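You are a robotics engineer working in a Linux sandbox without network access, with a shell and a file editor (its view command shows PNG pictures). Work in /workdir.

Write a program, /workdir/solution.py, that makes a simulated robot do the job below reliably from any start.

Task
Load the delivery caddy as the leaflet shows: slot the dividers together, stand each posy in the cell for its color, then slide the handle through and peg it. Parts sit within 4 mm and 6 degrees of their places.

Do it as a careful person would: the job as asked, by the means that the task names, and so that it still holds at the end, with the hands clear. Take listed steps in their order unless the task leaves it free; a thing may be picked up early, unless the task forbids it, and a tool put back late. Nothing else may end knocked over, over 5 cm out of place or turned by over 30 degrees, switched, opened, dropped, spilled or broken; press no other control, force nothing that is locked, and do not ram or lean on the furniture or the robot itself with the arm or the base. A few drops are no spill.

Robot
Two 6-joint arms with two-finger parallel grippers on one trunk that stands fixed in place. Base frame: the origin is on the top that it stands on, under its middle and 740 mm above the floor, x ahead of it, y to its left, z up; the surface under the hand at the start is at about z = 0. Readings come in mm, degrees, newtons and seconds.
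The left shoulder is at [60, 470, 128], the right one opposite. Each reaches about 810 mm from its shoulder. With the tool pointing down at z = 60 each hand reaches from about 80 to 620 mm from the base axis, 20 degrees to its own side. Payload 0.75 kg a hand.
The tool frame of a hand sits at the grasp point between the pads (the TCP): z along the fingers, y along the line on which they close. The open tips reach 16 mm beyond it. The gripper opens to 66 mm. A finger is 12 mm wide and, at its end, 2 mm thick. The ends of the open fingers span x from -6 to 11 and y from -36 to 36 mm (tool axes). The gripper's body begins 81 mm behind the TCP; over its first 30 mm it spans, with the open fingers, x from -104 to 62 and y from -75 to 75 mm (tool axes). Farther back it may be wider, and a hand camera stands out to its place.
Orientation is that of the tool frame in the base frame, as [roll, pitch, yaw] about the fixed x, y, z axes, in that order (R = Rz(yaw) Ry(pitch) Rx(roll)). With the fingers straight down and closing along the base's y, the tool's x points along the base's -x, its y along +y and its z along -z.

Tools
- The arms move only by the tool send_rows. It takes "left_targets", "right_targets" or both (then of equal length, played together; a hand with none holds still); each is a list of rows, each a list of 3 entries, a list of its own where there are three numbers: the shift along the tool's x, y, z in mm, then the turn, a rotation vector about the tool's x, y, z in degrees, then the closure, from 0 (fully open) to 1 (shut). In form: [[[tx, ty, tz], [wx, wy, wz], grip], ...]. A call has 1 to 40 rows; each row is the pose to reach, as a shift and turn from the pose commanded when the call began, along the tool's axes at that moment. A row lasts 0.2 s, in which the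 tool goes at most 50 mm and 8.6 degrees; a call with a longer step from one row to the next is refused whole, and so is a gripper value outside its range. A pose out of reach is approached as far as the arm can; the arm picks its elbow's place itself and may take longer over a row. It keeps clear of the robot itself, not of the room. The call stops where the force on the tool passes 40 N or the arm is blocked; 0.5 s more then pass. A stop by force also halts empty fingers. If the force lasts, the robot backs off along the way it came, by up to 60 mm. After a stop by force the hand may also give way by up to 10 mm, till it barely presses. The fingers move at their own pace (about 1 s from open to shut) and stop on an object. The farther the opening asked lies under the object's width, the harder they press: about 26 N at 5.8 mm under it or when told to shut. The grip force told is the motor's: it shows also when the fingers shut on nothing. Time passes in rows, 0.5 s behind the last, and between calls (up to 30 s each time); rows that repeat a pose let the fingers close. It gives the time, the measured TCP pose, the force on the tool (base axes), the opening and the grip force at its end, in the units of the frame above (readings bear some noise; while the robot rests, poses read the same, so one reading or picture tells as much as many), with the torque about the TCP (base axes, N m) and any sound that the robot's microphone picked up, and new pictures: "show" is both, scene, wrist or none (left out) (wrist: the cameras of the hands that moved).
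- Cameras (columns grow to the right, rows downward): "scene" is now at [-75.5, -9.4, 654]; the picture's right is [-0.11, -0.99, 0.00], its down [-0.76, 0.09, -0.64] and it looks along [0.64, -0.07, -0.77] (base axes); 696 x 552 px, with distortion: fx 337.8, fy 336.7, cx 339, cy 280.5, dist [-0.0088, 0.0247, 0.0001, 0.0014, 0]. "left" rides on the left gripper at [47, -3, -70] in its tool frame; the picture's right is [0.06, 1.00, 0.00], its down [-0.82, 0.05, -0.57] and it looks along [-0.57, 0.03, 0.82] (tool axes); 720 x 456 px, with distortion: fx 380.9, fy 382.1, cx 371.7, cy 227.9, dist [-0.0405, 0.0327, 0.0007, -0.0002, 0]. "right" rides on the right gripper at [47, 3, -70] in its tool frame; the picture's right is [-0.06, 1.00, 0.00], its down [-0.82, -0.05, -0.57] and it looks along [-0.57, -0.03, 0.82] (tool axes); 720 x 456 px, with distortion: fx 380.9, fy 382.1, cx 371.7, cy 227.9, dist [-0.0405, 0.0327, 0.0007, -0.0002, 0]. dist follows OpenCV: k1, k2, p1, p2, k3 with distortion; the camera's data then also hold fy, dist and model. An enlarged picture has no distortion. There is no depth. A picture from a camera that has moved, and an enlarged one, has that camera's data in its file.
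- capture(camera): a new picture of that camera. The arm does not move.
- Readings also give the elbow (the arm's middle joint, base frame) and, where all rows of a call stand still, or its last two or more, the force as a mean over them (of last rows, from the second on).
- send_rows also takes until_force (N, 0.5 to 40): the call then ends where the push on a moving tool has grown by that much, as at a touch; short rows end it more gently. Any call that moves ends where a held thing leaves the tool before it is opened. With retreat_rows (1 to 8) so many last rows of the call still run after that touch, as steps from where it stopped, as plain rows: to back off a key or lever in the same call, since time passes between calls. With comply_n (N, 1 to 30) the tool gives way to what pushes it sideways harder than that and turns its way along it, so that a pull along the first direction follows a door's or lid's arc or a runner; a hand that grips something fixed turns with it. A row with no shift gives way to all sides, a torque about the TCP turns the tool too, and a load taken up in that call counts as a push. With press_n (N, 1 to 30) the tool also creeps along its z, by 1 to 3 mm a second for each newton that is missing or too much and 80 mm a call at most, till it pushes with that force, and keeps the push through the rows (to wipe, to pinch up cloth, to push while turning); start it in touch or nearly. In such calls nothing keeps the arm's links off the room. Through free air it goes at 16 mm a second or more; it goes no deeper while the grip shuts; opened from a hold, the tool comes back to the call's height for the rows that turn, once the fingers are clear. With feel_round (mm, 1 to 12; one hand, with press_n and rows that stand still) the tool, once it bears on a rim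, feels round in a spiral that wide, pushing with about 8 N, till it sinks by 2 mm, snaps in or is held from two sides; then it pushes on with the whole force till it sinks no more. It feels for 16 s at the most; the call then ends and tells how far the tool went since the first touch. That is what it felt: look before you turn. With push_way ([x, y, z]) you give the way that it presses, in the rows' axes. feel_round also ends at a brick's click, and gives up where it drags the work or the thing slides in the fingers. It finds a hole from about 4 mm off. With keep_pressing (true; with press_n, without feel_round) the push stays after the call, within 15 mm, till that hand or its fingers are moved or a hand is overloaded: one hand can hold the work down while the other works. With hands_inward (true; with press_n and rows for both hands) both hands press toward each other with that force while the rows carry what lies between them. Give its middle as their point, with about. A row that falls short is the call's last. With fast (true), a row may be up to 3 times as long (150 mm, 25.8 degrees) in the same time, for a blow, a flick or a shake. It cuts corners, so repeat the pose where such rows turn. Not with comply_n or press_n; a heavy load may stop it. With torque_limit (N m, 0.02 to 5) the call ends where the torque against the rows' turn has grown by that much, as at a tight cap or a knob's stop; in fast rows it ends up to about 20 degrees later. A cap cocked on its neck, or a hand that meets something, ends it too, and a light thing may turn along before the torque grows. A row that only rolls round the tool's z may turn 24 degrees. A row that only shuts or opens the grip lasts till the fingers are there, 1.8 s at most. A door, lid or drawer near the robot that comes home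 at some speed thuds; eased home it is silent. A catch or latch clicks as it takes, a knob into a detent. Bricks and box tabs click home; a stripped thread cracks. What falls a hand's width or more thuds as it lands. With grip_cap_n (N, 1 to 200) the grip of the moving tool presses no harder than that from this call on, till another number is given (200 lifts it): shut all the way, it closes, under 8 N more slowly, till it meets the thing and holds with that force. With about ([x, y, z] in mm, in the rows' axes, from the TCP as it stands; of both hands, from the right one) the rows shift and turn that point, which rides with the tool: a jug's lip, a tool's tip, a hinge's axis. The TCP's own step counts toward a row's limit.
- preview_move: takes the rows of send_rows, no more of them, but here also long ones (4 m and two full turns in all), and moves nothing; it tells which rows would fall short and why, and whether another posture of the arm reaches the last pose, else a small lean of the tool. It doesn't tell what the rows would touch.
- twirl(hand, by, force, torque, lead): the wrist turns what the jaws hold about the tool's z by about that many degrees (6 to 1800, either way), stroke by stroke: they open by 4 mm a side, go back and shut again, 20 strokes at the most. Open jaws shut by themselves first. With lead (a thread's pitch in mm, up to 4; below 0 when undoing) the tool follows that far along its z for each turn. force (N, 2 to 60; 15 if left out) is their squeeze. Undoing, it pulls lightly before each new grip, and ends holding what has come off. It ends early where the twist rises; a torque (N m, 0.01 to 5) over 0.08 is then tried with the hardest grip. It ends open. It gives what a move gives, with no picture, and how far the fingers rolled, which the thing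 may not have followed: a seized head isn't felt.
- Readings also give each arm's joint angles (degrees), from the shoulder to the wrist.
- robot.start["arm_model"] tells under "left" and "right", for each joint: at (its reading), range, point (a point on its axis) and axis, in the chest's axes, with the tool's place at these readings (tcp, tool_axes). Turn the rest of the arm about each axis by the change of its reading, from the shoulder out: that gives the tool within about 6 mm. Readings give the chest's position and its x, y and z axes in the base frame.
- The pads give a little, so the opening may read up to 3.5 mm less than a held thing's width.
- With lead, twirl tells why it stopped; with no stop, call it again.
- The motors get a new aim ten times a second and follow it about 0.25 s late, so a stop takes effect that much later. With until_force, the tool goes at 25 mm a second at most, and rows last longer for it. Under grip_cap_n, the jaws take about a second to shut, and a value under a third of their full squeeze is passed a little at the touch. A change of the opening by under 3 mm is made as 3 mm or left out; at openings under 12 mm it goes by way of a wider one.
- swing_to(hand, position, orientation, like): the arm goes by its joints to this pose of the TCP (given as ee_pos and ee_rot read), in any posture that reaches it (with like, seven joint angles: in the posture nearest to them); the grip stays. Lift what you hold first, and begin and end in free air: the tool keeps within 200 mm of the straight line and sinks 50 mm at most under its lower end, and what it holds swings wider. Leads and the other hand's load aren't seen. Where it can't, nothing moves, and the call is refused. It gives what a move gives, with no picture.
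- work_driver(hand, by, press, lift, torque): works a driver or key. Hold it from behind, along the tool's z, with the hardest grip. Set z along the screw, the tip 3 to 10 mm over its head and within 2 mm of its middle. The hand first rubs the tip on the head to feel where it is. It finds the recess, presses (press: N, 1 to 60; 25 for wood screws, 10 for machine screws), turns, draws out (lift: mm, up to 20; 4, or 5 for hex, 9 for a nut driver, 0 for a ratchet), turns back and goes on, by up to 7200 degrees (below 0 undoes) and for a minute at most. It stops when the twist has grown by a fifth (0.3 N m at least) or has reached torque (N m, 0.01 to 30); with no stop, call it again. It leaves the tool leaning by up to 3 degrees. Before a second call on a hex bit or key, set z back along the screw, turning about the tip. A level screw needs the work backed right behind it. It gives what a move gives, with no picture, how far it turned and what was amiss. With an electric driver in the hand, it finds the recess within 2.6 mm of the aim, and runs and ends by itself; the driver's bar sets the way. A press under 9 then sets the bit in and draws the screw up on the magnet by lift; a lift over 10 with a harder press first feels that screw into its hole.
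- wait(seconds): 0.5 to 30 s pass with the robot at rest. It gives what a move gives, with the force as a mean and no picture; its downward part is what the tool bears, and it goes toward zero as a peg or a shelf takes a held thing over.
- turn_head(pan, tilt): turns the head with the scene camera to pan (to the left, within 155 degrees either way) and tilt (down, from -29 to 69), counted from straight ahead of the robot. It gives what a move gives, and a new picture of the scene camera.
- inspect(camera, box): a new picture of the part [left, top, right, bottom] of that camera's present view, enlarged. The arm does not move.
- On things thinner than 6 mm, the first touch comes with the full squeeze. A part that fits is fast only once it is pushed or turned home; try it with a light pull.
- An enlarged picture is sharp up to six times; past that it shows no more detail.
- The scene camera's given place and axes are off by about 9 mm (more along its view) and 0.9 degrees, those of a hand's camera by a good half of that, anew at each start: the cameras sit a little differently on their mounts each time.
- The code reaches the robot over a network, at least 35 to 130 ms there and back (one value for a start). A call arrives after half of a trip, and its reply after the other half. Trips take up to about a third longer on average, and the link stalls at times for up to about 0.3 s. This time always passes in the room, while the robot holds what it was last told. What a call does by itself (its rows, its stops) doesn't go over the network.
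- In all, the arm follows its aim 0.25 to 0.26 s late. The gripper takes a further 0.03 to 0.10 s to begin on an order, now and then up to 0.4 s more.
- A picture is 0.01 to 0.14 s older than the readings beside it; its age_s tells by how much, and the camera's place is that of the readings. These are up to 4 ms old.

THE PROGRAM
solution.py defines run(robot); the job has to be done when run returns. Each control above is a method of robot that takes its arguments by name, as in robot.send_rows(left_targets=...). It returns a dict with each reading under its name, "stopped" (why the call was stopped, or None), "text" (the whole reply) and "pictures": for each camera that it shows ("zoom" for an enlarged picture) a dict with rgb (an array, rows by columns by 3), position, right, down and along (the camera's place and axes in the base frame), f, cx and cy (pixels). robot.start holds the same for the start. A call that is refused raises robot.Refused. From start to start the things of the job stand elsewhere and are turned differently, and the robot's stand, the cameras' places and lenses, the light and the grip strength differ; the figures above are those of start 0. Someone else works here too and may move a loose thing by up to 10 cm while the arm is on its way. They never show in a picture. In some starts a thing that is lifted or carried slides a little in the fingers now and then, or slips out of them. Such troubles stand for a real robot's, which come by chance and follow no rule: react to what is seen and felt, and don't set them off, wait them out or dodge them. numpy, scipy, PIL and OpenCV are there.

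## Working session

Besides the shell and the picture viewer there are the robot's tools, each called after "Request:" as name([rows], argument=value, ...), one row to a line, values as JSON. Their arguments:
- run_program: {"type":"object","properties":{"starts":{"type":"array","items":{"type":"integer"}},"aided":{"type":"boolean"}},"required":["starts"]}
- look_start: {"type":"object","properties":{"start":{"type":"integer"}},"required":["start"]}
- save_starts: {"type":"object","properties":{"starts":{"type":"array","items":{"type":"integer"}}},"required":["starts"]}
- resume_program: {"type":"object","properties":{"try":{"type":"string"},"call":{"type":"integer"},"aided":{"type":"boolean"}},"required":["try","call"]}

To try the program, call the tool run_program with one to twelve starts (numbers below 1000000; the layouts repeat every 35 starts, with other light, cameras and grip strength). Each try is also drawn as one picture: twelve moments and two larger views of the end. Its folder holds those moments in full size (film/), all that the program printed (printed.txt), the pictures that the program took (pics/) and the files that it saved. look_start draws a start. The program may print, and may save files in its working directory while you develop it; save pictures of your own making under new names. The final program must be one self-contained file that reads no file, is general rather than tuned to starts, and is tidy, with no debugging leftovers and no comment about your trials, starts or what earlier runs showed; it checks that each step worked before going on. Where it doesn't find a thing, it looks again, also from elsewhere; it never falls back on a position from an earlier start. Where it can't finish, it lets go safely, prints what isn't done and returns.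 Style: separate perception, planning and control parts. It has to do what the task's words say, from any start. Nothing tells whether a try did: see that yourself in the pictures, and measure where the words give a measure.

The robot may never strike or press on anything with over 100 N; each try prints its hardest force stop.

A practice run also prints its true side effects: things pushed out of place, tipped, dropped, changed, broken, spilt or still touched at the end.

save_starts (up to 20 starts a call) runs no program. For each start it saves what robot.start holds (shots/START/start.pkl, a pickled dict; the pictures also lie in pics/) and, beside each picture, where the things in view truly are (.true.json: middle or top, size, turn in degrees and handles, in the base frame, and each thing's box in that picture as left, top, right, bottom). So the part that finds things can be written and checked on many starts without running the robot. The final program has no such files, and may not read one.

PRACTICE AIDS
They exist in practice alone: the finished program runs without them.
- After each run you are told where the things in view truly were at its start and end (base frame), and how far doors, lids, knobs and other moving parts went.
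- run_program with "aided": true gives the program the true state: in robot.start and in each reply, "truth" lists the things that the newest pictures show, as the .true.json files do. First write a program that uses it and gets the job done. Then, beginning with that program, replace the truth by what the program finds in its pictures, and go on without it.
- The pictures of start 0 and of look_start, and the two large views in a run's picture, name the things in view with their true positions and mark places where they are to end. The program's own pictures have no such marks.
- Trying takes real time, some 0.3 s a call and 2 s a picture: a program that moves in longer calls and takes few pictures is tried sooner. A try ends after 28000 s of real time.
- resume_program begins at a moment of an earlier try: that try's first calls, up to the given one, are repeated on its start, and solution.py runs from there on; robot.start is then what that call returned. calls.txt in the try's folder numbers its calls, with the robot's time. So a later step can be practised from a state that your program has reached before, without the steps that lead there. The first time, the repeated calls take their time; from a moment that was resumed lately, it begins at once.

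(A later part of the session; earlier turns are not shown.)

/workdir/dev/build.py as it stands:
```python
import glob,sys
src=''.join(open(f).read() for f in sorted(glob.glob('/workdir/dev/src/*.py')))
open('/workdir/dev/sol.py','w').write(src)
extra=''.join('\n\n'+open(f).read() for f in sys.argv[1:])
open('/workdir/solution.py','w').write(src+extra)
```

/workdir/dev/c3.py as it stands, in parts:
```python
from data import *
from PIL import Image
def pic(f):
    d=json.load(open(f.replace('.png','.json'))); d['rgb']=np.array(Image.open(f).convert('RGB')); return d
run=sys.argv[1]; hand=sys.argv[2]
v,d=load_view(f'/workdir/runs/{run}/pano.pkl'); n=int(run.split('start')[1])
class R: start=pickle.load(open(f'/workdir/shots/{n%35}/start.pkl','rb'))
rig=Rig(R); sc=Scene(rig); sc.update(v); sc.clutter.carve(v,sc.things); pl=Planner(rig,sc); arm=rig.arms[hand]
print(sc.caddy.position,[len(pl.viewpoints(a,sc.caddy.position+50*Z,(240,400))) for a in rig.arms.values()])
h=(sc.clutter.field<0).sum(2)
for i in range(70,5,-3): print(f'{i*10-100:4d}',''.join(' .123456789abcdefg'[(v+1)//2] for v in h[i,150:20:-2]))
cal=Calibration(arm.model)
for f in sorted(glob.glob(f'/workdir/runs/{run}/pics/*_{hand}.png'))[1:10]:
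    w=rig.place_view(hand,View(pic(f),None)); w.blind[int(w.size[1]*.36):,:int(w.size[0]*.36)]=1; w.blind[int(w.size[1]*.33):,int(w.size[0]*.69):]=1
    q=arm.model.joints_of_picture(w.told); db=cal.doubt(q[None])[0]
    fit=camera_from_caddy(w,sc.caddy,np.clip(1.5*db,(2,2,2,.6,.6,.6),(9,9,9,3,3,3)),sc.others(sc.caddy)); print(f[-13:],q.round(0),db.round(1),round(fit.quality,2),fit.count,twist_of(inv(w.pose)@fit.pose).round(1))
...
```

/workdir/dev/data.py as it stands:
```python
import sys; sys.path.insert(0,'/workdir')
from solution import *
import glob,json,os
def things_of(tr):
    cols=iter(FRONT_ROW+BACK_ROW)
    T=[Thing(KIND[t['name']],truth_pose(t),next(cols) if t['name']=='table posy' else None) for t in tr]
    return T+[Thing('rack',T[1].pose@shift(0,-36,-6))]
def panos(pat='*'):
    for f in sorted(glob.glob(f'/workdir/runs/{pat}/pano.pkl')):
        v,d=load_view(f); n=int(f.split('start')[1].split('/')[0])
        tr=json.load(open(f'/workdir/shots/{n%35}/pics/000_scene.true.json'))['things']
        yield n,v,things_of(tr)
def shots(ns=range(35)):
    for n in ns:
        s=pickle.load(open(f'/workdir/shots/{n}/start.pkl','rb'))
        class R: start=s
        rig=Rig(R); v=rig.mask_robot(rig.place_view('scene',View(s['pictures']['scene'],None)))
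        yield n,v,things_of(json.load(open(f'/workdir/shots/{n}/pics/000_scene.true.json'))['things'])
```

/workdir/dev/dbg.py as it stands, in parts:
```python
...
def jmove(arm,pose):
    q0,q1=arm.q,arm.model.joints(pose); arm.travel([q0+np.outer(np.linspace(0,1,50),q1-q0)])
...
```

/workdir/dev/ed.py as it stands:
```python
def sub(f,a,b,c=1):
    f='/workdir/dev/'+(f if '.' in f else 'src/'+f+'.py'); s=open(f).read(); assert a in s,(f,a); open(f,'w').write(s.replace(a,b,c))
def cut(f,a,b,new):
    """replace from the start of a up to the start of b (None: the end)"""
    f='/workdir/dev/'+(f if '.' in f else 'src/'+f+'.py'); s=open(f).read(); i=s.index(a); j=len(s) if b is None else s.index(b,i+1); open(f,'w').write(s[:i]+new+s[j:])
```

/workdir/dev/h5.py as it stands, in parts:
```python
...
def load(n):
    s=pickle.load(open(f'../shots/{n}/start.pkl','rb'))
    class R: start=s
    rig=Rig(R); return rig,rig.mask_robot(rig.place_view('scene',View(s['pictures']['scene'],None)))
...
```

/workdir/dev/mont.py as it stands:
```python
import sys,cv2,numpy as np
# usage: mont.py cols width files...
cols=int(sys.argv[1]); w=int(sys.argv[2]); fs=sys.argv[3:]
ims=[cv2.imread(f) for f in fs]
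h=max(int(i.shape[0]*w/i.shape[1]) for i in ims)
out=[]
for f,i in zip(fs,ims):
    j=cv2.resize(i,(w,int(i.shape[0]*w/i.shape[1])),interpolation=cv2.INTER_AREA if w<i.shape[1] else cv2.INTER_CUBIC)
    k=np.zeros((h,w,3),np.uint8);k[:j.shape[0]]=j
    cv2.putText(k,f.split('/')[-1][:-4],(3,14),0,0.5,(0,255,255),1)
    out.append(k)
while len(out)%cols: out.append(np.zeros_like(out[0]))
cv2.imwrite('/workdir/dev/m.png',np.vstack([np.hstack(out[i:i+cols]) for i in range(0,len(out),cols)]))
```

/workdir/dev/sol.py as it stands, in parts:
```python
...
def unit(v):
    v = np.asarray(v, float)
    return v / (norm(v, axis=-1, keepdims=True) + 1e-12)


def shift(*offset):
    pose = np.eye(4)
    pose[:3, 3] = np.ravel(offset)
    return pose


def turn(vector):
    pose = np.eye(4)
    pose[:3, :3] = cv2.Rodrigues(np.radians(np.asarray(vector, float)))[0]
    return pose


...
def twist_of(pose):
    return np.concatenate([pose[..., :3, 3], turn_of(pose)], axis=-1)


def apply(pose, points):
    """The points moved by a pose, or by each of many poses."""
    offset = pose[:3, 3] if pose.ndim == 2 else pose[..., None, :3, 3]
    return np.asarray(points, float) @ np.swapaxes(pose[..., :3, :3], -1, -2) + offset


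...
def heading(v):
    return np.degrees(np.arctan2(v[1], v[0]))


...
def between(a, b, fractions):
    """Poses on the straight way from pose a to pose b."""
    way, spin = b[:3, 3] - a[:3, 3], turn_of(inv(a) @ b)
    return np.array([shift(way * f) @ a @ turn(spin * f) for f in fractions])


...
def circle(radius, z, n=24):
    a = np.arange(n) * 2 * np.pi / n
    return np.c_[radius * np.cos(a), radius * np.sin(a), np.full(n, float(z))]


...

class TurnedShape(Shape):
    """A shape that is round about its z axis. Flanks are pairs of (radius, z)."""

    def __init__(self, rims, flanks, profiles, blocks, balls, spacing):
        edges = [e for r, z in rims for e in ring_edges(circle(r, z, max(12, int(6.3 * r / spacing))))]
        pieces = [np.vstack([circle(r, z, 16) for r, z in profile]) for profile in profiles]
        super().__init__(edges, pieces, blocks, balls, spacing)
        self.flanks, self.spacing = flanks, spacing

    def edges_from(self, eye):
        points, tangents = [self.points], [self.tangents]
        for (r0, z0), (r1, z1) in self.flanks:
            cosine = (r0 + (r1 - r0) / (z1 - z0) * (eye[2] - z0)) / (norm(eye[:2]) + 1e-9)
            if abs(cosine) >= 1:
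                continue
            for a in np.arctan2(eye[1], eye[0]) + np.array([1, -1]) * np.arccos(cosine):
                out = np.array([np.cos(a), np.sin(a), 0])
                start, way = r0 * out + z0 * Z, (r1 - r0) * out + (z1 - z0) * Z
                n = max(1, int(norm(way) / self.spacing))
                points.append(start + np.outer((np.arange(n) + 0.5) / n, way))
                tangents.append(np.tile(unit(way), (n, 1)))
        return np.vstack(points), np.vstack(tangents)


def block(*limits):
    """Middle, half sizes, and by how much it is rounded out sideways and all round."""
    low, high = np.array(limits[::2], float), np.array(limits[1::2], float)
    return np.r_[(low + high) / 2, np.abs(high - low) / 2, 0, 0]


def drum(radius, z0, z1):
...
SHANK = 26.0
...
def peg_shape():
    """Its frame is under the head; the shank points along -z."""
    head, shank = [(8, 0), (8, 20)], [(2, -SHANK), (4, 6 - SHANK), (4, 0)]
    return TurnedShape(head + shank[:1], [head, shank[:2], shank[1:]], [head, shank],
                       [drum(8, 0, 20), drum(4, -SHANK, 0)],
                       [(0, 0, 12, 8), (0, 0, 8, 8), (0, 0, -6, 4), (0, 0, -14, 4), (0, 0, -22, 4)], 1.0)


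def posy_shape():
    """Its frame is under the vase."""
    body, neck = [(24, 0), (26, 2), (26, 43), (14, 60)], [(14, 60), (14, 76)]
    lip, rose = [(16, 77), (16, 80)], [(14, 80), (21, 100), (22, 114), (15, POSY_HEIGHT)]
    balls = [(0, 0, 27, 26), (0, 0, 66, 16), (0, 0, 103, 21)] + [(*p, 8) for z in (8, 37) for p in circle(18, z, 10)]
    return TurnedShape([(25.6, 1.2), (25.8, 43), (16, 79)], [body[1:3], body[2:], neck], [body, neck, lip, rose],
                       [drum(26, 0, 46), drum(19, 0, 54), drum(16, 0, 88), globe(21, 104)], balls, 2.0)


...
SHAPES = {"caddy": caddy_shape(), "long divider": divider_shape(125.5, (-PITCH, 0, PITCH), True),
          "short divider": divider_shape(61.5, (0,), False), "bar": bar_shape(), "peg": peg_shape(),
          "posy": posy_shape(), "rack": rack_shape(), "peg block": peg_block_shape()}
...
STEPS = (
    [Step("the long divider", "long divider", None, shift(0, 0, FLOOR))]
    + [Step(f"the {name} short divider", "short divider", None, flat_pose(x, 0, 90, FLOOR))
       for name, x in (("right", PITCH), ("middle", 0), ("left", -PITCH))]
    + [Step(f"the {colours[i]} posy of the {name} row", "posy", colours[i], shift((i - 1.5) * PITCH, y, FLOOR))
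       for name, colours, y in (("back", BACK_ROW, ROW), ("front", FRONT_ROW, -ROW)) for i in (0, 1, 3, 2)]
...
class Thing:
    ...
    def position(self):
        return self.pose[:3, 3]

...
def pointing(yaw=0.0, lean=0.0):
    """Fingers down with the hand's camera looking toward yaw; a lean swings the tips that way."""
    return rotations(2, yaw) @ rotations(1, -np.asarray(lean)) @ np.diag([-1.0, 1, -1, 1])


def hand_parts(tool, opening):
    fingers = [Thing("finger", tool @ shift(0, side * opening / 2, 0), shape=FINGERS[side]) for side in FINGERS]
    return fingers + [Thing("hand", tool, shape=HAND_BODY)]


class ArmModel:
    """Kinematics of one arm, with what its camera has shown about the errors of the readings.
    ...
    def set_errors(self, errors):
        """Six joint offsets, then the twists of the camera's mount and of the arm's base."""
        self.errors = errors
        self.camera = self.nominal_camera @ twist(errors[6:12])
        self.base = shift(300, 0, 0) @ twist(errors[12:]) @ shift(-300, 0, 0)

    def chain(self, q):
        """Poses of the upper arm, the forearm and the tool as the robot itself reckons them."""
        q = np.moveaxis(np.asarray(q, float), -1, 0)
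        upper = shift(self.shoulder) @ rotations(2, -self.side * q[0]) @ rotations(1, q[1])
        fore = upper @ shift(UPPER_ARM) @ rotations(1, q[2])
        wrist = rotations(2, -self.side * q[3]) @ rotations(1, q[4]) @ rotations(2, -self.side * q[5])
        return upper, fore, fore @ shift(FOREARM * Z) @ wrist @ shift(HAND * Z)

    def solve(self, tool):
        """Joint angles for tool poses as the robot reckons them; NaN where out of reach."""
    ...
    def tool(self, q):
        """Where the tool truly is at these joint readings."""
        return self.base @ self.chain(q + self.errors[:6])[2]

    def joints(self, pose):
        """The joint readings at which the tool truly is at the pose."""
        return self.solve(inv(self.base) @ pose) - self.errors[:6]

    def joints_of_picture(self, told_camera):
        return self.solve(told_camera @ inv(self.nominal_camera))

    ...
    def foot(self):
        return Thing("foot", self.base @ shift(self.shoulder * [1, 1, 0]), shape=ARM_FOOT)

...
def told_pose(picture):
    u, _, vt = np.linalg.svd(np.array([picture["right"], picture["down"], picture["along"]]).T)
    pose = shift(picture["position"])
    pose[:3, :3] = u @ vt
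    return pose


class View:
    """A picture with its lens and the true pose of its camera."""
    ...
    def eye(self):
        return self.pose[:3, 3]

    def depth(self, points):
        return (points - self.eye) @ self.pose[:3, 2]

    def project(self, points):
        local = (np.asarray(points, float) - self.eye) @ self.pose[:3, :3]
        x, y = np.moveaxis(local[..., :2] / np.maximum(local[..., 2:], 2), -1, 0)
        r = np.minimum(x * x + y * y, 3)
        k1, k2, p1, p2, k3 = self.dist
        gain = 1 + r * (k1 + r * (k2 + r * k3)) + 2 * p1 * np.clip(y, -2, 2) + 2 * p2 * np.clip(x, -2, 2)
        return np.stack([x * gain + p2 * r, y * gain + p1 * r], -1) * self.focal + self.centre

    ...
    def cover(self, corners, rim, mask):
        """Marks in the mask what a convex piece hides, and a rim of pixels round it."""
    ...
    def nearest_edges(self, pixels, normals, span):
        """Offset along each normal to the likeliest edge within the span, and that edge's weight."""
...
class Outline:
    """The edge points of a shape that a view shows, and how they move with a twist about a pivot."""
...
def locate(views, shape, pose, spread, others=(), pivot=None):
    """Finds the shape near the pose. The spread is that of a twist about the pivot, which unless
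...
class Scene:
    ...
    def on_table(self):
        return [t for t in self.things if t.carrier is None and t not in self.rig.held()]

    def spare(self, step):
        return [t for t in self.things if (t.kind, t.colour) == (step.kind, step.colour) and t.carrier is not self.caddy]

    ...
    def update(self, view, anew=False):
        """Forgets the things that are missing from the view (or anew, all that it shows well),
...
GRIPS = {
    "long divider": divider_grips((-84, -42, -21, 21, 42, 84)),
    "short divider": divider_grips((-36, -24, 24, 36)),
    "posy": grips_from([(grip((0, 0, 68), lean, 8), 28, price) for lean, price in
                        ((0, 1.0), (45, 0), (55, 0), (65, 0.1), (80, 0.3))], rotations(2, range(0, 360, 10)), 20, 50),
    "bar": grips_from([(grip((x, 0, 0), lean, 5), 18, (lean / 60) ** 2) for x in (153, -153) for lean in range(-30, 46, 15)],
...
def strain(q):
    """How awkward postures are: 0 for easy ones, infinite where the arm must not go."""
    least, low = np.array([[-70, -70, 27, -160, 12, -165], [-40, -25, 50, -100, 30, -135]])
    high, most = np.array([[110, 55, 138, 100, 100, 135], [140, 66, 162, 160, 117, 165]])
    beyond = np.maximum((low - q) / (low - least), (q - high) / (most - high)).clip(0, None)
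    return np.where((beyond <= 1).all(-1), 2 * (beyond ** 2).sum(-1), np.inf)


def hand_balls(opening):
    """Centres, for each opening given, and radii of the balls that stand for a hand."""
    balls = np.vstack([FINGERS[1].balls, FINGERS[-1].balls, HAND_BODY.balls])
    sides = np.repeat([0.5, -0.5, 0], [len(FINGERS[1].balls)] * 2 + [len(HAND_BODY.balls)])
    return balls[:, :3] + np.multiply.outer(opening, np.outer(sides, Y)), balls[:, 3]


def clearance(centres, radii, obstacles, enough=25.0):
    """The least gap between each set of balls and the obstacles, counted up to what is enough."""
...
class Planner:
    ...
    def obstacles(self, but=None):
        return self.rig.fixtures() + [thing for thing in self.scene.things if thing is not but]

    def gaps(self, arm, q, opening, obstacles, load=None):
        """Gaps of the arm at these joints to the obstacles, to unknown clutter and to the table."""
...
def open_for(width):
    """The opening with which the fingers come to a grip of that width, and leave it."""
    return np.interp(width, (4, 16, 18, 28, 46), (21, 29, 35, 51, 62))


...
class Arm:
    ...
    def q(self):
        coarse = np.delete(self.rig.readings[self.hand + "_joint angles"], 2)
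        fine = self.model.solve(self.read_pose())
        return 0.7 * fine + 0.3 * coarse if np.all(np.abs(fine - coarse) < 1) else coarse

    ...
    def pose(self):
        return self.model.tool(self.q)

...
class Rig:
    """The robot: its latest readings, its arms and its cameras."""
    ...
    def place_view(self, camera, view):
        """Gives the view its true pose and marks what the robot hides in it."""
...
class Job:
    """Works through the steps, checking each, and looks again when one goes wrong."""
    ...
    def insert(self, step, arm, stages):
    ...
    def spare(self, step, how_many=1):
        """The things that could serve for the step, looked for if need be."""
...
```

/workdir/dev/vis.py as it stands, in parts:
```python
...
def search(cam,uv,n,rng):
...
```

View /workdir/dev/m.png

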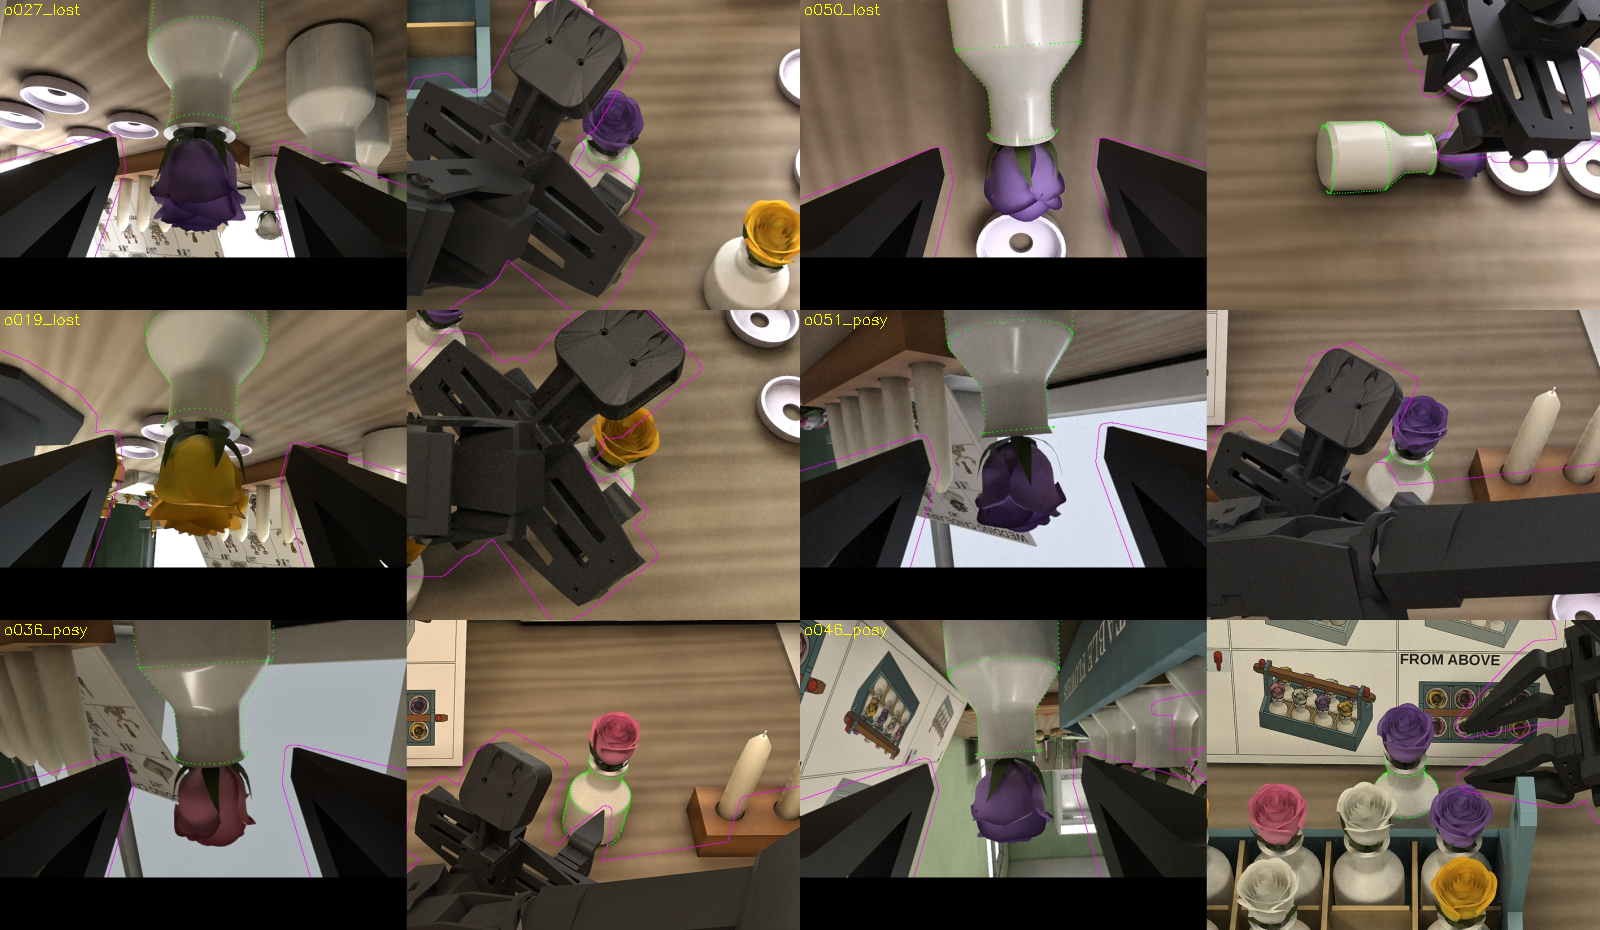

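```bash
cd /workdir/dev && cat > e5.py <<'E'
from ed import *
cut('a_geometry','class TurnedShape','def block(','''class TurnedShape(Shape):
    """A shape that is round about its z axis. Its contour and the profiles of its pieces are lists
    of (radius, z). The cameras see its outline, and the rims at the sharp corners of its contour."""

    def __init__(self, contour, sharp, profiles, blocks, balls, spacing):
        pieces = [np.vstack([circle(r, z, 16) for r, z in profile]) for profile in profiles]
        super().__init__([], pieces, blocks, balls)
        self.contour, self.sharp, self.spacing = contour, sharp, spacing

    def edges_from(self, eye):
        points, tangents, spans = [], [], []
        for (r0, z0), (r1, z1) in zip(self.contour, self.contour[1:]):
            cosine = (r0 + (r1 - r0) / (z1 - z0 + 1e-9) * (eye[2] - z0)) / (norm(eye[:2]) + 1e-9)
            spans.append(np.arccos(np.clip(cosine, -1, 1)))     # how far round this flank faces the eye
            for a in (spans[-1], -spans[-1]) if abs(cosine) < 1 else ():
                out = np.array([np.cos(a), np.sin(a), 0])
                start, way = r0 * out + z0 * Z, (r1 - r0) * out + (z1 - z0) * Z
                n = max(1, int(norm(way) / self.spacing))
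                points.append(start + np.outer((np.arange(n) + 0.5) / n, way))
                tangents.append(np.tile(unit(way), (n, 1)))
        for (r, z), below, above in zip(self.contour[1:], spans, spans[1:]):
            rim = circle(r, z, int(6.3 * r / self.spacing))
            around = np.abs(np.arctan2(rim[:, 1], rim[:, 0])).clip(1e-6, 3.14)
            points.append(rim[((around < below) != (around < above)) | ((r, z) in self.sharp)])
            tangents.append(np.cross(Z, points[-1]) / r)
        toward = turn(Z * heading(eye))
        return apply(toward, np.vstack(points)), apply(toward, np.vstack(tangents))


''')
sub('b_kit','''TurnedShape(head + shank[:1], [head, shank[:2], shank[1:]], [head, shank],''','''TurnedShape([(0, -SHANK), *shank, *head, (0, 20)], head, [head, shank],''')
sub('b_kit','''[(14, 60), (14, 76)]''','[(14, 60), (14, 75)]')
sub('b_kit','''[(16, 77), (16, 80)]''','[(14, 75), (16, 80)]')
sub('b_kit','''TurnedShape([(25.6, 1.2), (25.8, 43), (16, 79)], [body[1:3], body[2:], neck], [body''','''TurnedShape([(0, 0), *body, *lip, (0, 80)], lip[1:], [body''')
sub('data.py','def panos','''from PIL import Image
def pic(f):
    d=json.load(open(f.replace('.png','.json'))); d['rgb']=np.array(Image.open(f).convert('RGB')); return d
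def job_at(run,call=None):
    S,field=pickle.load(open(f'/workdir/runs/{run}/states.pkl','rb')); d=S[min(S) if call is None else max(k for k in S if k<=call)]
    class R: start=pickle.load(open(f'/workdir/shots/{int(run.split("start")[1])%35}/start.pkl','rb'))
    job=Job(R); sc=job.scene
    for t,(p,s,c) in zip(sc.kit,d['kit']): t.pose,t.seat,t.carrier=p,s,None if c is None else sc.kit[c]
    job.placed={k:sc.kit[i] for k,i in d['placed'].items()}; job.rig.scene_mount=d['mount']; sc.clutter.field=field.astype(float); sc.surveyed=True
    for a,e in zip(job.arms,d['arms']):
        e=dict(e); a.model.nominal_camera=e.pop('cam'); a.model.set_errors(e.pop('errors')); h=e.pop('held'); a.held=None if h is None else sc.kit[h]; a.__dict__.update(e)
        r=job.rig.readings; r[a.hand+'_ee_pos']=a.command[:3,3]; r[a.hand+'_ee_rot']=Rotation.from_matrix(a.command[:3,:3]).as_euler('xyz',degrees=True); r[a.hand+'_joint angles']=np.insert(a.model.solve(a.command),2,0)
    return job
def panos''')
E
cp sol.py old_sol.py; python3 e5.py; python3 build.py dbg.py; cat > q1.py <<'E'
from data import *
import old_sol
R=[]
for run in sys.argv[1:]:
    job=job_at(run); sc=job.scene
    for f in sorted(glob.glob(f'/workdir/runs/{run}/pics/*_right.png')+glob.glob(f'/workdir/runs/{run}/pics/*_left.png')):
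        hand=f.split('_')[-1][:-4]; d=json.load(open(f[:-3]+'json')); m=job.rig.arms[hand].model; tool=m.tool(m.joints_of_picture(told_pose(d)))
        for t in sc.kit:
            if t.kind=='posy' and t.pose is not None and norm(apply(inv(tool)@t.pose,68*Z)-(2.5,0,63))<6:
                v=job.rig.place_view(hand,View(pic(f),None))
                for p in hand_parts(tool,51)[:2]:
                    for pc in p.shape.pieces: v.cover(apply(p.pose,pc),8,v.blind)
                a=old_sol.locate([v],old_sol.SHAPES['posy'],t.pose,(3,3,1,.3,.3,5)); b=locate([v],t.shape,t.pose,(3,3,1,.3,.3,5))
                c=locate([v],t.shape,shift(30,25,0)@t.pose,(3,3,1,.3,.3,5))
                print(f'{a.quality:.2f}>{b.quality:.2f}({c.quality:.2f})',end=' ')
                o=Outline(v,t.shape,b.pose,b.pose,[]); g,s=v.nearest_edges(o.pixels,o.normals,6); L=apply(inv(b.pose),o.points)
                out=np.sign(((v.project(apply(b.pose,L*[1.02,1.02,1]))-o.pixels)*o.normals).sum(1)); R+=list(np.c_[L[:,2],g*out*v.depth(o.points)/v.focal[0],s])
    print()
R=np.array(R)
for z in np.unique(R[:,0].round()):
    r=R[(R[:,0].round()==z)]; k=r[r[:,2]>0]
    if len(k)>5: print(f'{z:.0f}:{np.median(k[:,1]):.2f}/{len(k)/len(r):.1f}',end='  ')
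E
python3 q1.py 016_start1{42,54,51,45,58}
cat > q2.py <<'E'
from data import *
job=job_at('016_start145',600); pl=job.planner; peg=job.scene.spare(STEPS[-1])[0]; print(peg.pose.round(2),[(str(t),t.position.round(0)) for t in job.scene.on_table()])
G=GRIPS['peg']; arm=job.arms[0]; P=peg.pose@G.symmetries[:,None]@G.poses; q=arm.model.joints(P); ok=np.isfinite(strain(q))&(P[...,2,2]<-.5)&(abs(P[...,2,1])<.3)
for s,g in np.argwhere(ok)[::3]:
    print(s,g,q[s,g].round(0),min((round(float(pl.gaps(arm,q[s,g][None],open_for(G.widths[g]),[o])[0,0]),1),str(o)) for o in pl.obstacles(but=peg)))
E
python3 q2.py
```

```text
0.66>0.65(0.26) 
0.61>0.69(0.25) 0.61>0.67(0.22) 



32:0.08/1.0  36:0.15/1.0  38:0.07/1.0  40:0.03/1.0  42:-0.13/1.0  43:-0.38/1.0  44:-0.38/1.0  46:-0.40/1.0  47:-0.49/1.0  49:-0.52/1.0  51:-0.55/1.0  52:-0.59/1.0  54:-0.60/1.0  56:-0.29/1.0  57:-0.55/1.0  60:0.31/1.0  61:0.17/1.0  63:0.08/1.0  65:-0.36/1.0  70:-0.29/1.0  72:0.10/1.0  74:-0.13/1.0  75:0.08/1.0  76:-0.20/1.0  79:-0.33/1.0  80:-0.06/1.0  [[ -0.     0.99   0.13 180.22]
 [  0.     0.13  -0.99 405.44]
 [ -1.     0.    -0.     8.42]
 [  0.     0.     0.     1.  ]] [('caddy', array([324., 165.,   0.])), ('rack', array([393., 441.,   0.])), ('peg block', array([212., 406.,  -0.])), ('peg', array([180., 405.,   8.]))]
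0 0 [ 60.   7. 140. -19.  71. -15.] (-18.9, 'peg block')
0 6 [ 46. -18. 154. -10.  52. -34.] (-13.1, 'peg block')
1 0 [ 65.   6. 142. -23.  70.  -2.] (-17.1, 'peg block')
1 6 [ 57. -21. 157. -20.  49. -16.] (-11.1, 'peg block')
5 19 [ 13.   7. 140.  10.  72.  10.] (-17.2, 'peg block')
8 19 [ 24. -19. 155.   4.  53.  24.] (-12.2, 'peg block')
17 3 [ 49.   1. 142. -12.  68. 148.] (-19.8, 'peg block')
17 9 [ 27. -18. 154.   4.  52. 118.] (-14.1, 'peg block')
18 1 [ 59.   6. 141. -19.  71. 165.] (-18.4, 'peg block')
18 7 [ 45. -19. 154. -10.  52. 145.] (-12.8, 'peg block')
25 18 [  19.  -11.  150.    7.   59. -162.] (-13.0, 'peg block')
35 0 [ 54.   9. 137. -15.  73. -27.] (-19.2, 'peg block')
35 6 [ 38. -12. 150.  -3.  56. -48.] (-16.3, 'peg block')
35 12 [  5. -22. 160.  26.  50. -98.] (-14.9, 'peg block')
```

```bash
cd /workdir/dev && cat > x3.py <<'E'
def run(robot):
    rig=Rig(robot); arm=rig.arms['left']; rng=np.random.default_rng(1); out=[]
    jmove(rig.arms['right'],rig.arms['right'].model.parked); jmove(arm,shift(300,300,200)@pointing())
    while len(out)<260:
        az=rng.uniform(-125,20); z=rng.choice([15,15,60,100,180]); R=pointing(rng.uniform(-180,180),rng.uniform(-35,70))@turn(X*rng.uniform(-20,20))
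        P=np.array([shift(arm.model.shoulder*[1,1,0]+apply(turn(Z*az),(r,0,z)))@R for r in np.linspace(330,40,38)])
        q=arm.model.solve(P)
        if not np.isfinite(strain(q[:8])).all(): continue
        rows=[[t[:3].tolist(),t[3:].tolist(),0.5] for t in twist_of(inv(arm.command)@P).round(3)]
        try: t=robot.preview_move(left_targets=rows)['text']
        except robot.Refused as e: t='REFUSED '+str(e)
        out.append((P,t))
    pickle.dump(out,open('prev.pkl','wb'))
    for P,t in out[:3]: print(t[:500])
E
python3 build.py dbg.py x3.py
```

```text
(no output)
```

Request:
run_program(starts=[145], aided=true)

```text
start 145: the program ran to its end; ended at 19 s after 262 calls; force stops 0; side effects: none; picture: runs/017_start145/film.png
truly, at the start (base frame, mm): delivery caddy middle [320.0, 158.0, 87.0], turned -88.0 degrees; long divider middle [394.0, 468.0, 28.0], turned -5.0 degrees; short divider middle [316.0, 439.0, 28.0], turned -5.0 degrees; short divider middle [465.0, 425.0, 28.0], turned -5.0 degrees; short divider middle [387.0, 397.0, 28.0], turned -5.0 degrees; table posy middle [454.0, -192.0, 62.0], turned -5.0 degrees; table posy middle [129.0, -5.0, 62.0], turned -104.0 degrees; table posy middle [473.0, 157.0, 62.0], turned -98.0 degrees; table posy middle [87.0, 104.0, 62.0], turned 127.0 degrees; table posy middle [127.0, -203.0, 62.0], turned 143.0 degrees; table posy middle [374.0, -85.0, 62.0], turned 180.0 degrees; table posy middle [249.0, -191.0, 62.0], turned -157.0 degrees; table posy middle [449.0, 2.0, 62.0], turned 16.0 degrees; handle bar middle [199.0, 104.0, 9.0], turned -92.0 degrees; handle peg middle [178.0, 402.0, 8.0], turned 7.0 degrees; handle peg middle [151.0, 352.0, 8.0], turned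 98.0 degrees
truly, at the end (base frame, mm): delivery caddy middle [320.0, 158.0, 87.0], turned -88.0 degrees; long divider middle [394.0, 468.0, 28.0], turned -5.0 degrees; short divider middle [316.0, 439.0, 28.0], turned -5.0 degrees; short divider middle [465.0, 425.0, 28.0], turned -5.0 degrees; short divider middle [387.0, 397.0, 28.0], turned -5.0 degrees; table posy middle [454.0, -192.0, 62.0], turned -5.0 degrees; table posy middle [129.0, -5.0, 62.0], turned -104.0 degrees; table posy middle [473.0, 157.0, 62.0], turned -98.0 degrees; table posy middle [87.0, 104.0, 62.0], turned 127.0 degrees; table posy middle [127.0, -203.0, 62.0], turned 143.0 degrees; table posy middle [374.0, -85.0, 62.0], turned 180.0 degrees; table posy middle [249.0, -191.0, 62.0], turned -157.0 degrees; table posy middle [449.0, 2.0, 62.0], turned 16.0 degrees; handle bar middle [199.0, 104.0, 9.0], turned -92.0 degrees; handle peg middle [178.0, 402.0, 8.0], turned 7.0 degrees; handle peg middle [151.0, 352.0, 8.0], turned 98.0 degrees
left hand would fall short: row 27, 28, 29, 30, 31, 32, 33, 34, 35, 36, 37, 38 (row 27: the arm would meet the robot's body; short by 10.0 mm and 0.0 degrees; no clear posture reaches the last pose from here)
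left hand would fall short: row 37, 38 (row 37: joint 6 at its end (1 is at the shoulder); short by 9.0 mm and 0.0 degrees; another posture of the arm reaches the last pose)
left hand would fall short: row 27, 28, 29, 30, 31, 32, 33, 34, 35, 36, 37, 38 (row 27: the arm would meet the robot's body; short by 5.0 mm and 0.0 degrees; no clear posture reaches the last pose from here)
```

```bash
cd /workdir/dev && python3 build.py dbg.py && cat > q3.py <<'E'
from data import *
import re,collections
out=pickle.load(open('/workdir/runs/017_start145/prev.pkl','rb')); m=ArmModel('left',np.eye(4)); B=[];F=[]; why=collections.Counter()
for P,t in out:
    r=re.search(r'\(row (\d+): (.*?); short by (\S+) mm',t)
    k=int(r[1])-1 if r else len(P); why[r[2][:40] if r else t[:30]]+=1
    if r and 'body' in r[2] and k>0: B.append(between(P[k],P[k-1],[min(1,float(r[3])/7.84)])[0])
    if k>0 and 'REF' not in t: F.append(P[k-1])
print(why); B=np.array(B); pickle.dump((B,np.array(F)),open('selfc.pkl','wb'))
c,r=hand_balls(33.); foot=m.foot(); q=m.solve(B)
g=clearance(apply(B,c),r,[foot],200.); print('foot gap at boundary',np.percentile(g,[0,10,50,90,100]))
for P,qq,gg in list(zip(B,q,g))[:45]:
    pts=apply(P,[(0,0,z) for z in (0,-80,-200)])-m.shoulder*[1,1,0]; print(qq[1:3].round(0),qq[4].round(0),round(gg),*[f'({norm(p[:2]):.0f},{p[2]:.0f})' for p in pts])
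E
python3 q3.py
```

```text
Counter({"the arm would meet the robot's body": 215, 'joint 6 at its end (1 is at the shoulder': 33, 'every row is in reach': 7, 'joint 1 at its end (1 is at the shoulder': 3, "the arm can't take that pose from this p": 2})
foot gap at boundary [-53.73 -36.31  18.7   35.45  42.79]
[ -9. 154.] 91.0 -5 (134,100) (127,134) (183,185)
[-27. 144.] 81.0 25 (131,100) (150,175) (184,286)
[-37. 152.] 74.0 2 (150,100) (137,170) (138,275)
[-28. 152.] 61.0 35 (157,60) (156,137) (160,253)
[-64. 160.] 61.0 -26 (134,100) (103,174) (56,284)
[-39. 159.] 42.0 30 (181,60) (155,136) (117,249)
[ -0. 146.] 68.0 -8 (115,15) (159,81) (227,179)
[-20. 146.] 66.0 38 (158,60) (174,138) (198,254)
[-14. 138.] 87.0 37 (139,100) (175,167) (233,268)
[  6. 142.] 85.0 34 (153,60) (179,102) (251,165)
[-44. 151.] 70.0 2 (137,100) (131,179) (123,298)
[-13. 138.] 90.0 31 (130,100) (172,165) (239,263)
[ -8. 154.] 49.0 30 (197,15) (186,83) (187,185)
[-60. 159.] 64.0 -21 (139,100) (108,172) (66,281)
[-12. 157.] 40.0 32 (210,15) (189,85) (169,190)
[ -9. 150.] 55.0 22 (165,15) (177,89) (201,200)
[-41. 163.] 38.0 15 (188,60) (151,130) (101,234)
[-54. 155.] 66.0 2 (133,100) (115,178) (88,295)
[-17. 154.] 49.0 13 (153,15) (161,94) (173,213)
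[-17. 145.] 67.0 42 (163,60) (177,136) (204,249)
[-13. 172.] 38.0 12 (211,15) (160,71) (98,155)
[-54. 140.] 107.0 -42 (56,180) (66,257) (90,372)
[-30. 148.] 112.0 -22 (114,180) (107,218) (167,274)
[-20. 146.] 68.0 35 (150,60) (168,137) (196,252)
[-18. 155.] 32.0 33 (205,15) (190,94) (168,211)
[-18. 156.] 41.0 30 (180,15) (173,93) (166,210)
[ -3. 148.] 66.0 -8 (116,15) (154,83) (215,184)
[-26. 143.] 81.0 9 (131,100) (152,175) (187,287)
[-58. 146.] 108.0 -38 (95,180) (71,247) (78,348)
[-14. 155.] 38.0 38 (208,15) (191,89) (174,200)
[-46. 153.] 74.0 -3 (126,100) (118,177) (114,292)
[-20. 158.] 41.0 22 (173,15) (163,92) (152,207)
[ -1. 146.] 62.0 20 (165,15) (183,82) (225,181)
[-57. 157.] 62.0 -16 (139,100) (113,175) (75,288)
[-53. 154.] 71.0 -12 (118,100) (107,179) (91,298)
[-57. 145.] 108.0 -34 (91,180) (70,248) (79,350)
[-23. 156.] 59.0 18 (186,60) (165,124) (156,221)
[-18. 163.] 81.0 3 (181,100) (139,134) (136,186)
[-27. 150.] 58.0 30 (165,60) (165,140) (168,259)
[-22. 158.] 36.0 26 (181,15) (169,94) (151,212)
[ -5. 149.] 53.0 39 (195,15) (194,85) (207,189)
[-24. 148.] 62.0 34 (163,60) (169,139) (181,257)
[ -7. 140.] 79.0 30 (134,60) (176,127) (240,228)
[-16. 150.] 71.0 26 (154,60) (160,126) (190,225)
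[-20. 158.] 32.0 29 (197,15) (178,91) (153,206)
```

```bash
cd /workdir/dev && cat > q4.py <<'E'
from data import *
B,F=pickle.load(open('selfc.pkl','rb')); m=ArmModel('left',np.eye(4))
pts=np.array([(0,0,10),(0,0,-20),(0,0,-50),(0,0,-90),(0,0,-140),(0,0,-200),(-80,0,-110),(45,0,-80),(0,65,-88),(0,-65,-88)])
def seg(p,a,b):
    d=b-a; t=np.clip(((p-a)*d).sum(-1)/(d*d).sum(-1),0,1); return norm(p-a-t[...,None]*d,axis=-1)
def feats(P,top=128):
    up,fo,_=m.chain(m.solve(P)); p=apply(P,pts); s=m.shoulder
    D=np.stack([seg(p,s*[1,1,0],s*[1,1,0]+top*Z),seg(p,s,fo[:,None,:3,3])],1); D[...,-2]=D[...,-2:].min(-1); return D[...,:-1]
D=feats(B); print(D.min(0).round(0)); print(np.nanmin(feats(F),0).round(0))
G=(D-D.min(0)); g=G.min((1,2)); print(np.percentile(g,[10,50,75,90,100])); print(np.bincount(G.reshape(len(G),-1).argmin(1),minlength=18).reshape(2,-1))
for k in (0,1,2,3):
    p=apply(B,pts[k:k+1])[:,0]-m.shoulder*[1,1,0]; im=np.full((400,800,3),255,np.uint8)
    for a in p: cv2.circle(im,(int(norm(a[:2])*1.5),int(400-a[2]*1.3)),2,(0,0,0),-1); cv2.circle(im,(int(560+a[0]),int(130-a[1])),2,(0,0,255) if a[2]<110-pts[k,2]*.6 else (255,0,0),-1)
    cv2.circle(im,(560,130),118,(0,200,0)); cv2.imwrite(f'/tmp/s{k}.png',im)
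E
python3 q4.py; cd ..; python3 dev/mont.py 2 700 /tmp/s[0-3].png
```

```text
[[ 59.  85.  94.  99. 119. 101.  66.  54.  63.]
 [ 55.  81.  94.  99. 114.  99.  66.  54.  58.]]
[[ 56.  82.  98. 102. 119. 103.  68.  57.  66.]
 [ 55.  79.  98. 102. 116. 100.  67.  57.  65.]]
[ 6.2  44.71 57.27 65.3  77.57]
[[ 5 41 22  1 50  1  2  1 63]
 [ 0  8  9  0  1  2  5  0  2]]
```

View /workdir/dev/m.png

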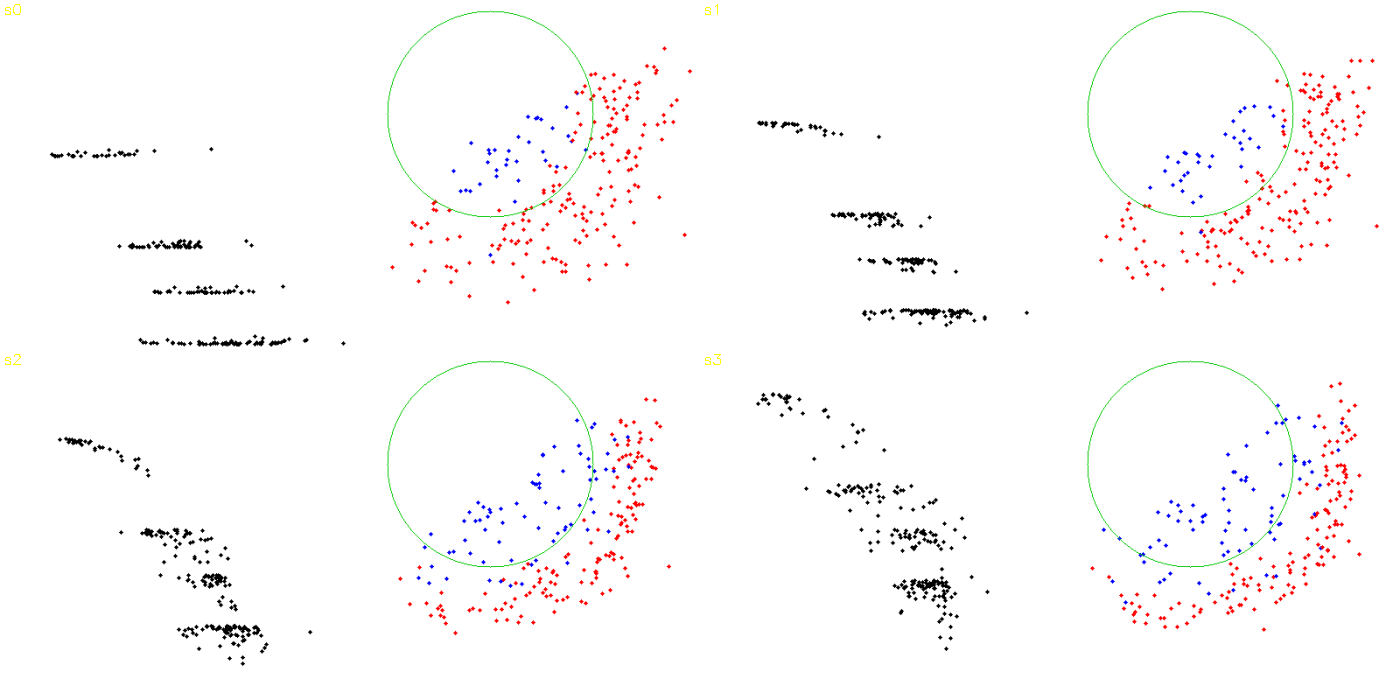

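```bash
cd /workdir/dev && cat > q4.py <<'E'
from data import *
B,F=pickle.load(open('selfc.pkl','rb')); m=ArmModel('left',np.eye(4)); s=m.shoulder*[1,1,0]
B=B[B[:,2,3]<150]; rng=np.random.default_rng(0)
def gap(x,P,K,J):
    h=x[:4*K].reshape(K,4); b=x[4*K:].reshape(J,4); hp=np.vstack([h[:,:3],h[:,:3]*[1,-1,1]]); hr=np.r_[h[:,3],h[:,3]]
    return (norm(apply(P,hp)[:,:,None]-s-b[:,:3],axis=-1)-hr[:,None]-b[:,3]).min((1,2))
for K,J in ((1,1),(2,1),(3,1),(2,2),(3,2)):
    best=None
    for i in range(25):
        x0=np.r_[np.c_[rng.normal(0,20,K),rng.uniform(0,50,K),rng.uniform(-150,0,K),np.full(K,50)].ravel(),np.c_[rng.normal(0,20,(J,2)),rng.uniform(0,80,J),np.full(J,120)].ravel()]
        r=least_squares(lambda x:np.r_[gap(x,B,K,J),(x-x0)*.01],x0,loss='soft_l1',max_nfev=60)
        if best is None or r.cost<best.cost: best=r
    print(K,J,best.x.reshape(-1,4).round(0).tolist(),np.percentile(gap(best.x,B,K,J),[0,5,50,95,98,100]))
E
python3 q4.py
```

```text
1 1 [[-6.0, 15.0, -63.0, 60.0], [-12.0, 13.0, 20.0, 130.0]] [-21.15 -15.87   0.    20.37  27.88  52.87]
2 1 [[-7.0, 18.0, -89.0, 72.0], [6.0, 37.0, -5.0, 22.0], [-8.0, 8.0, 27.0, 115.0]] [-22.49 -16.94  -0.14  11.88  14.12  40.91]
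3 1 [[-5.0, 22.0, -85.0, 67.0], [6.0, 37.0, -5.0, 22.0], [-66.0, 21.0, -149.0, 54.0], [-8.0, 7.0, 27.0, 114.0]] [-22.44 -16.24  -0.    11.51  15.41  16.29]
2 2 [[3.0, 36.0, -5.0, 21.0], [-3.0, 26.0, -84.0, 58.0], [-33.0, 35.0, 23.0, 141.0], [28.0, -19.0, 45.0, 75.0]] [-22.84 -15.34   0.02  10.63  16.43  47.86]
3 2 [[3.0, 36.0, -3.0, 17.0], [-2.0, 29.0, -81.0, 52.0], [-48.0, 14.0, -153.0, 60.0], [27.0, -19.0, 45.0, 79.0], [-31.0, 32.0, 23.0, 141.0]] [-21.99 -14.59   0.02   9.83  12.45  20.01]
```

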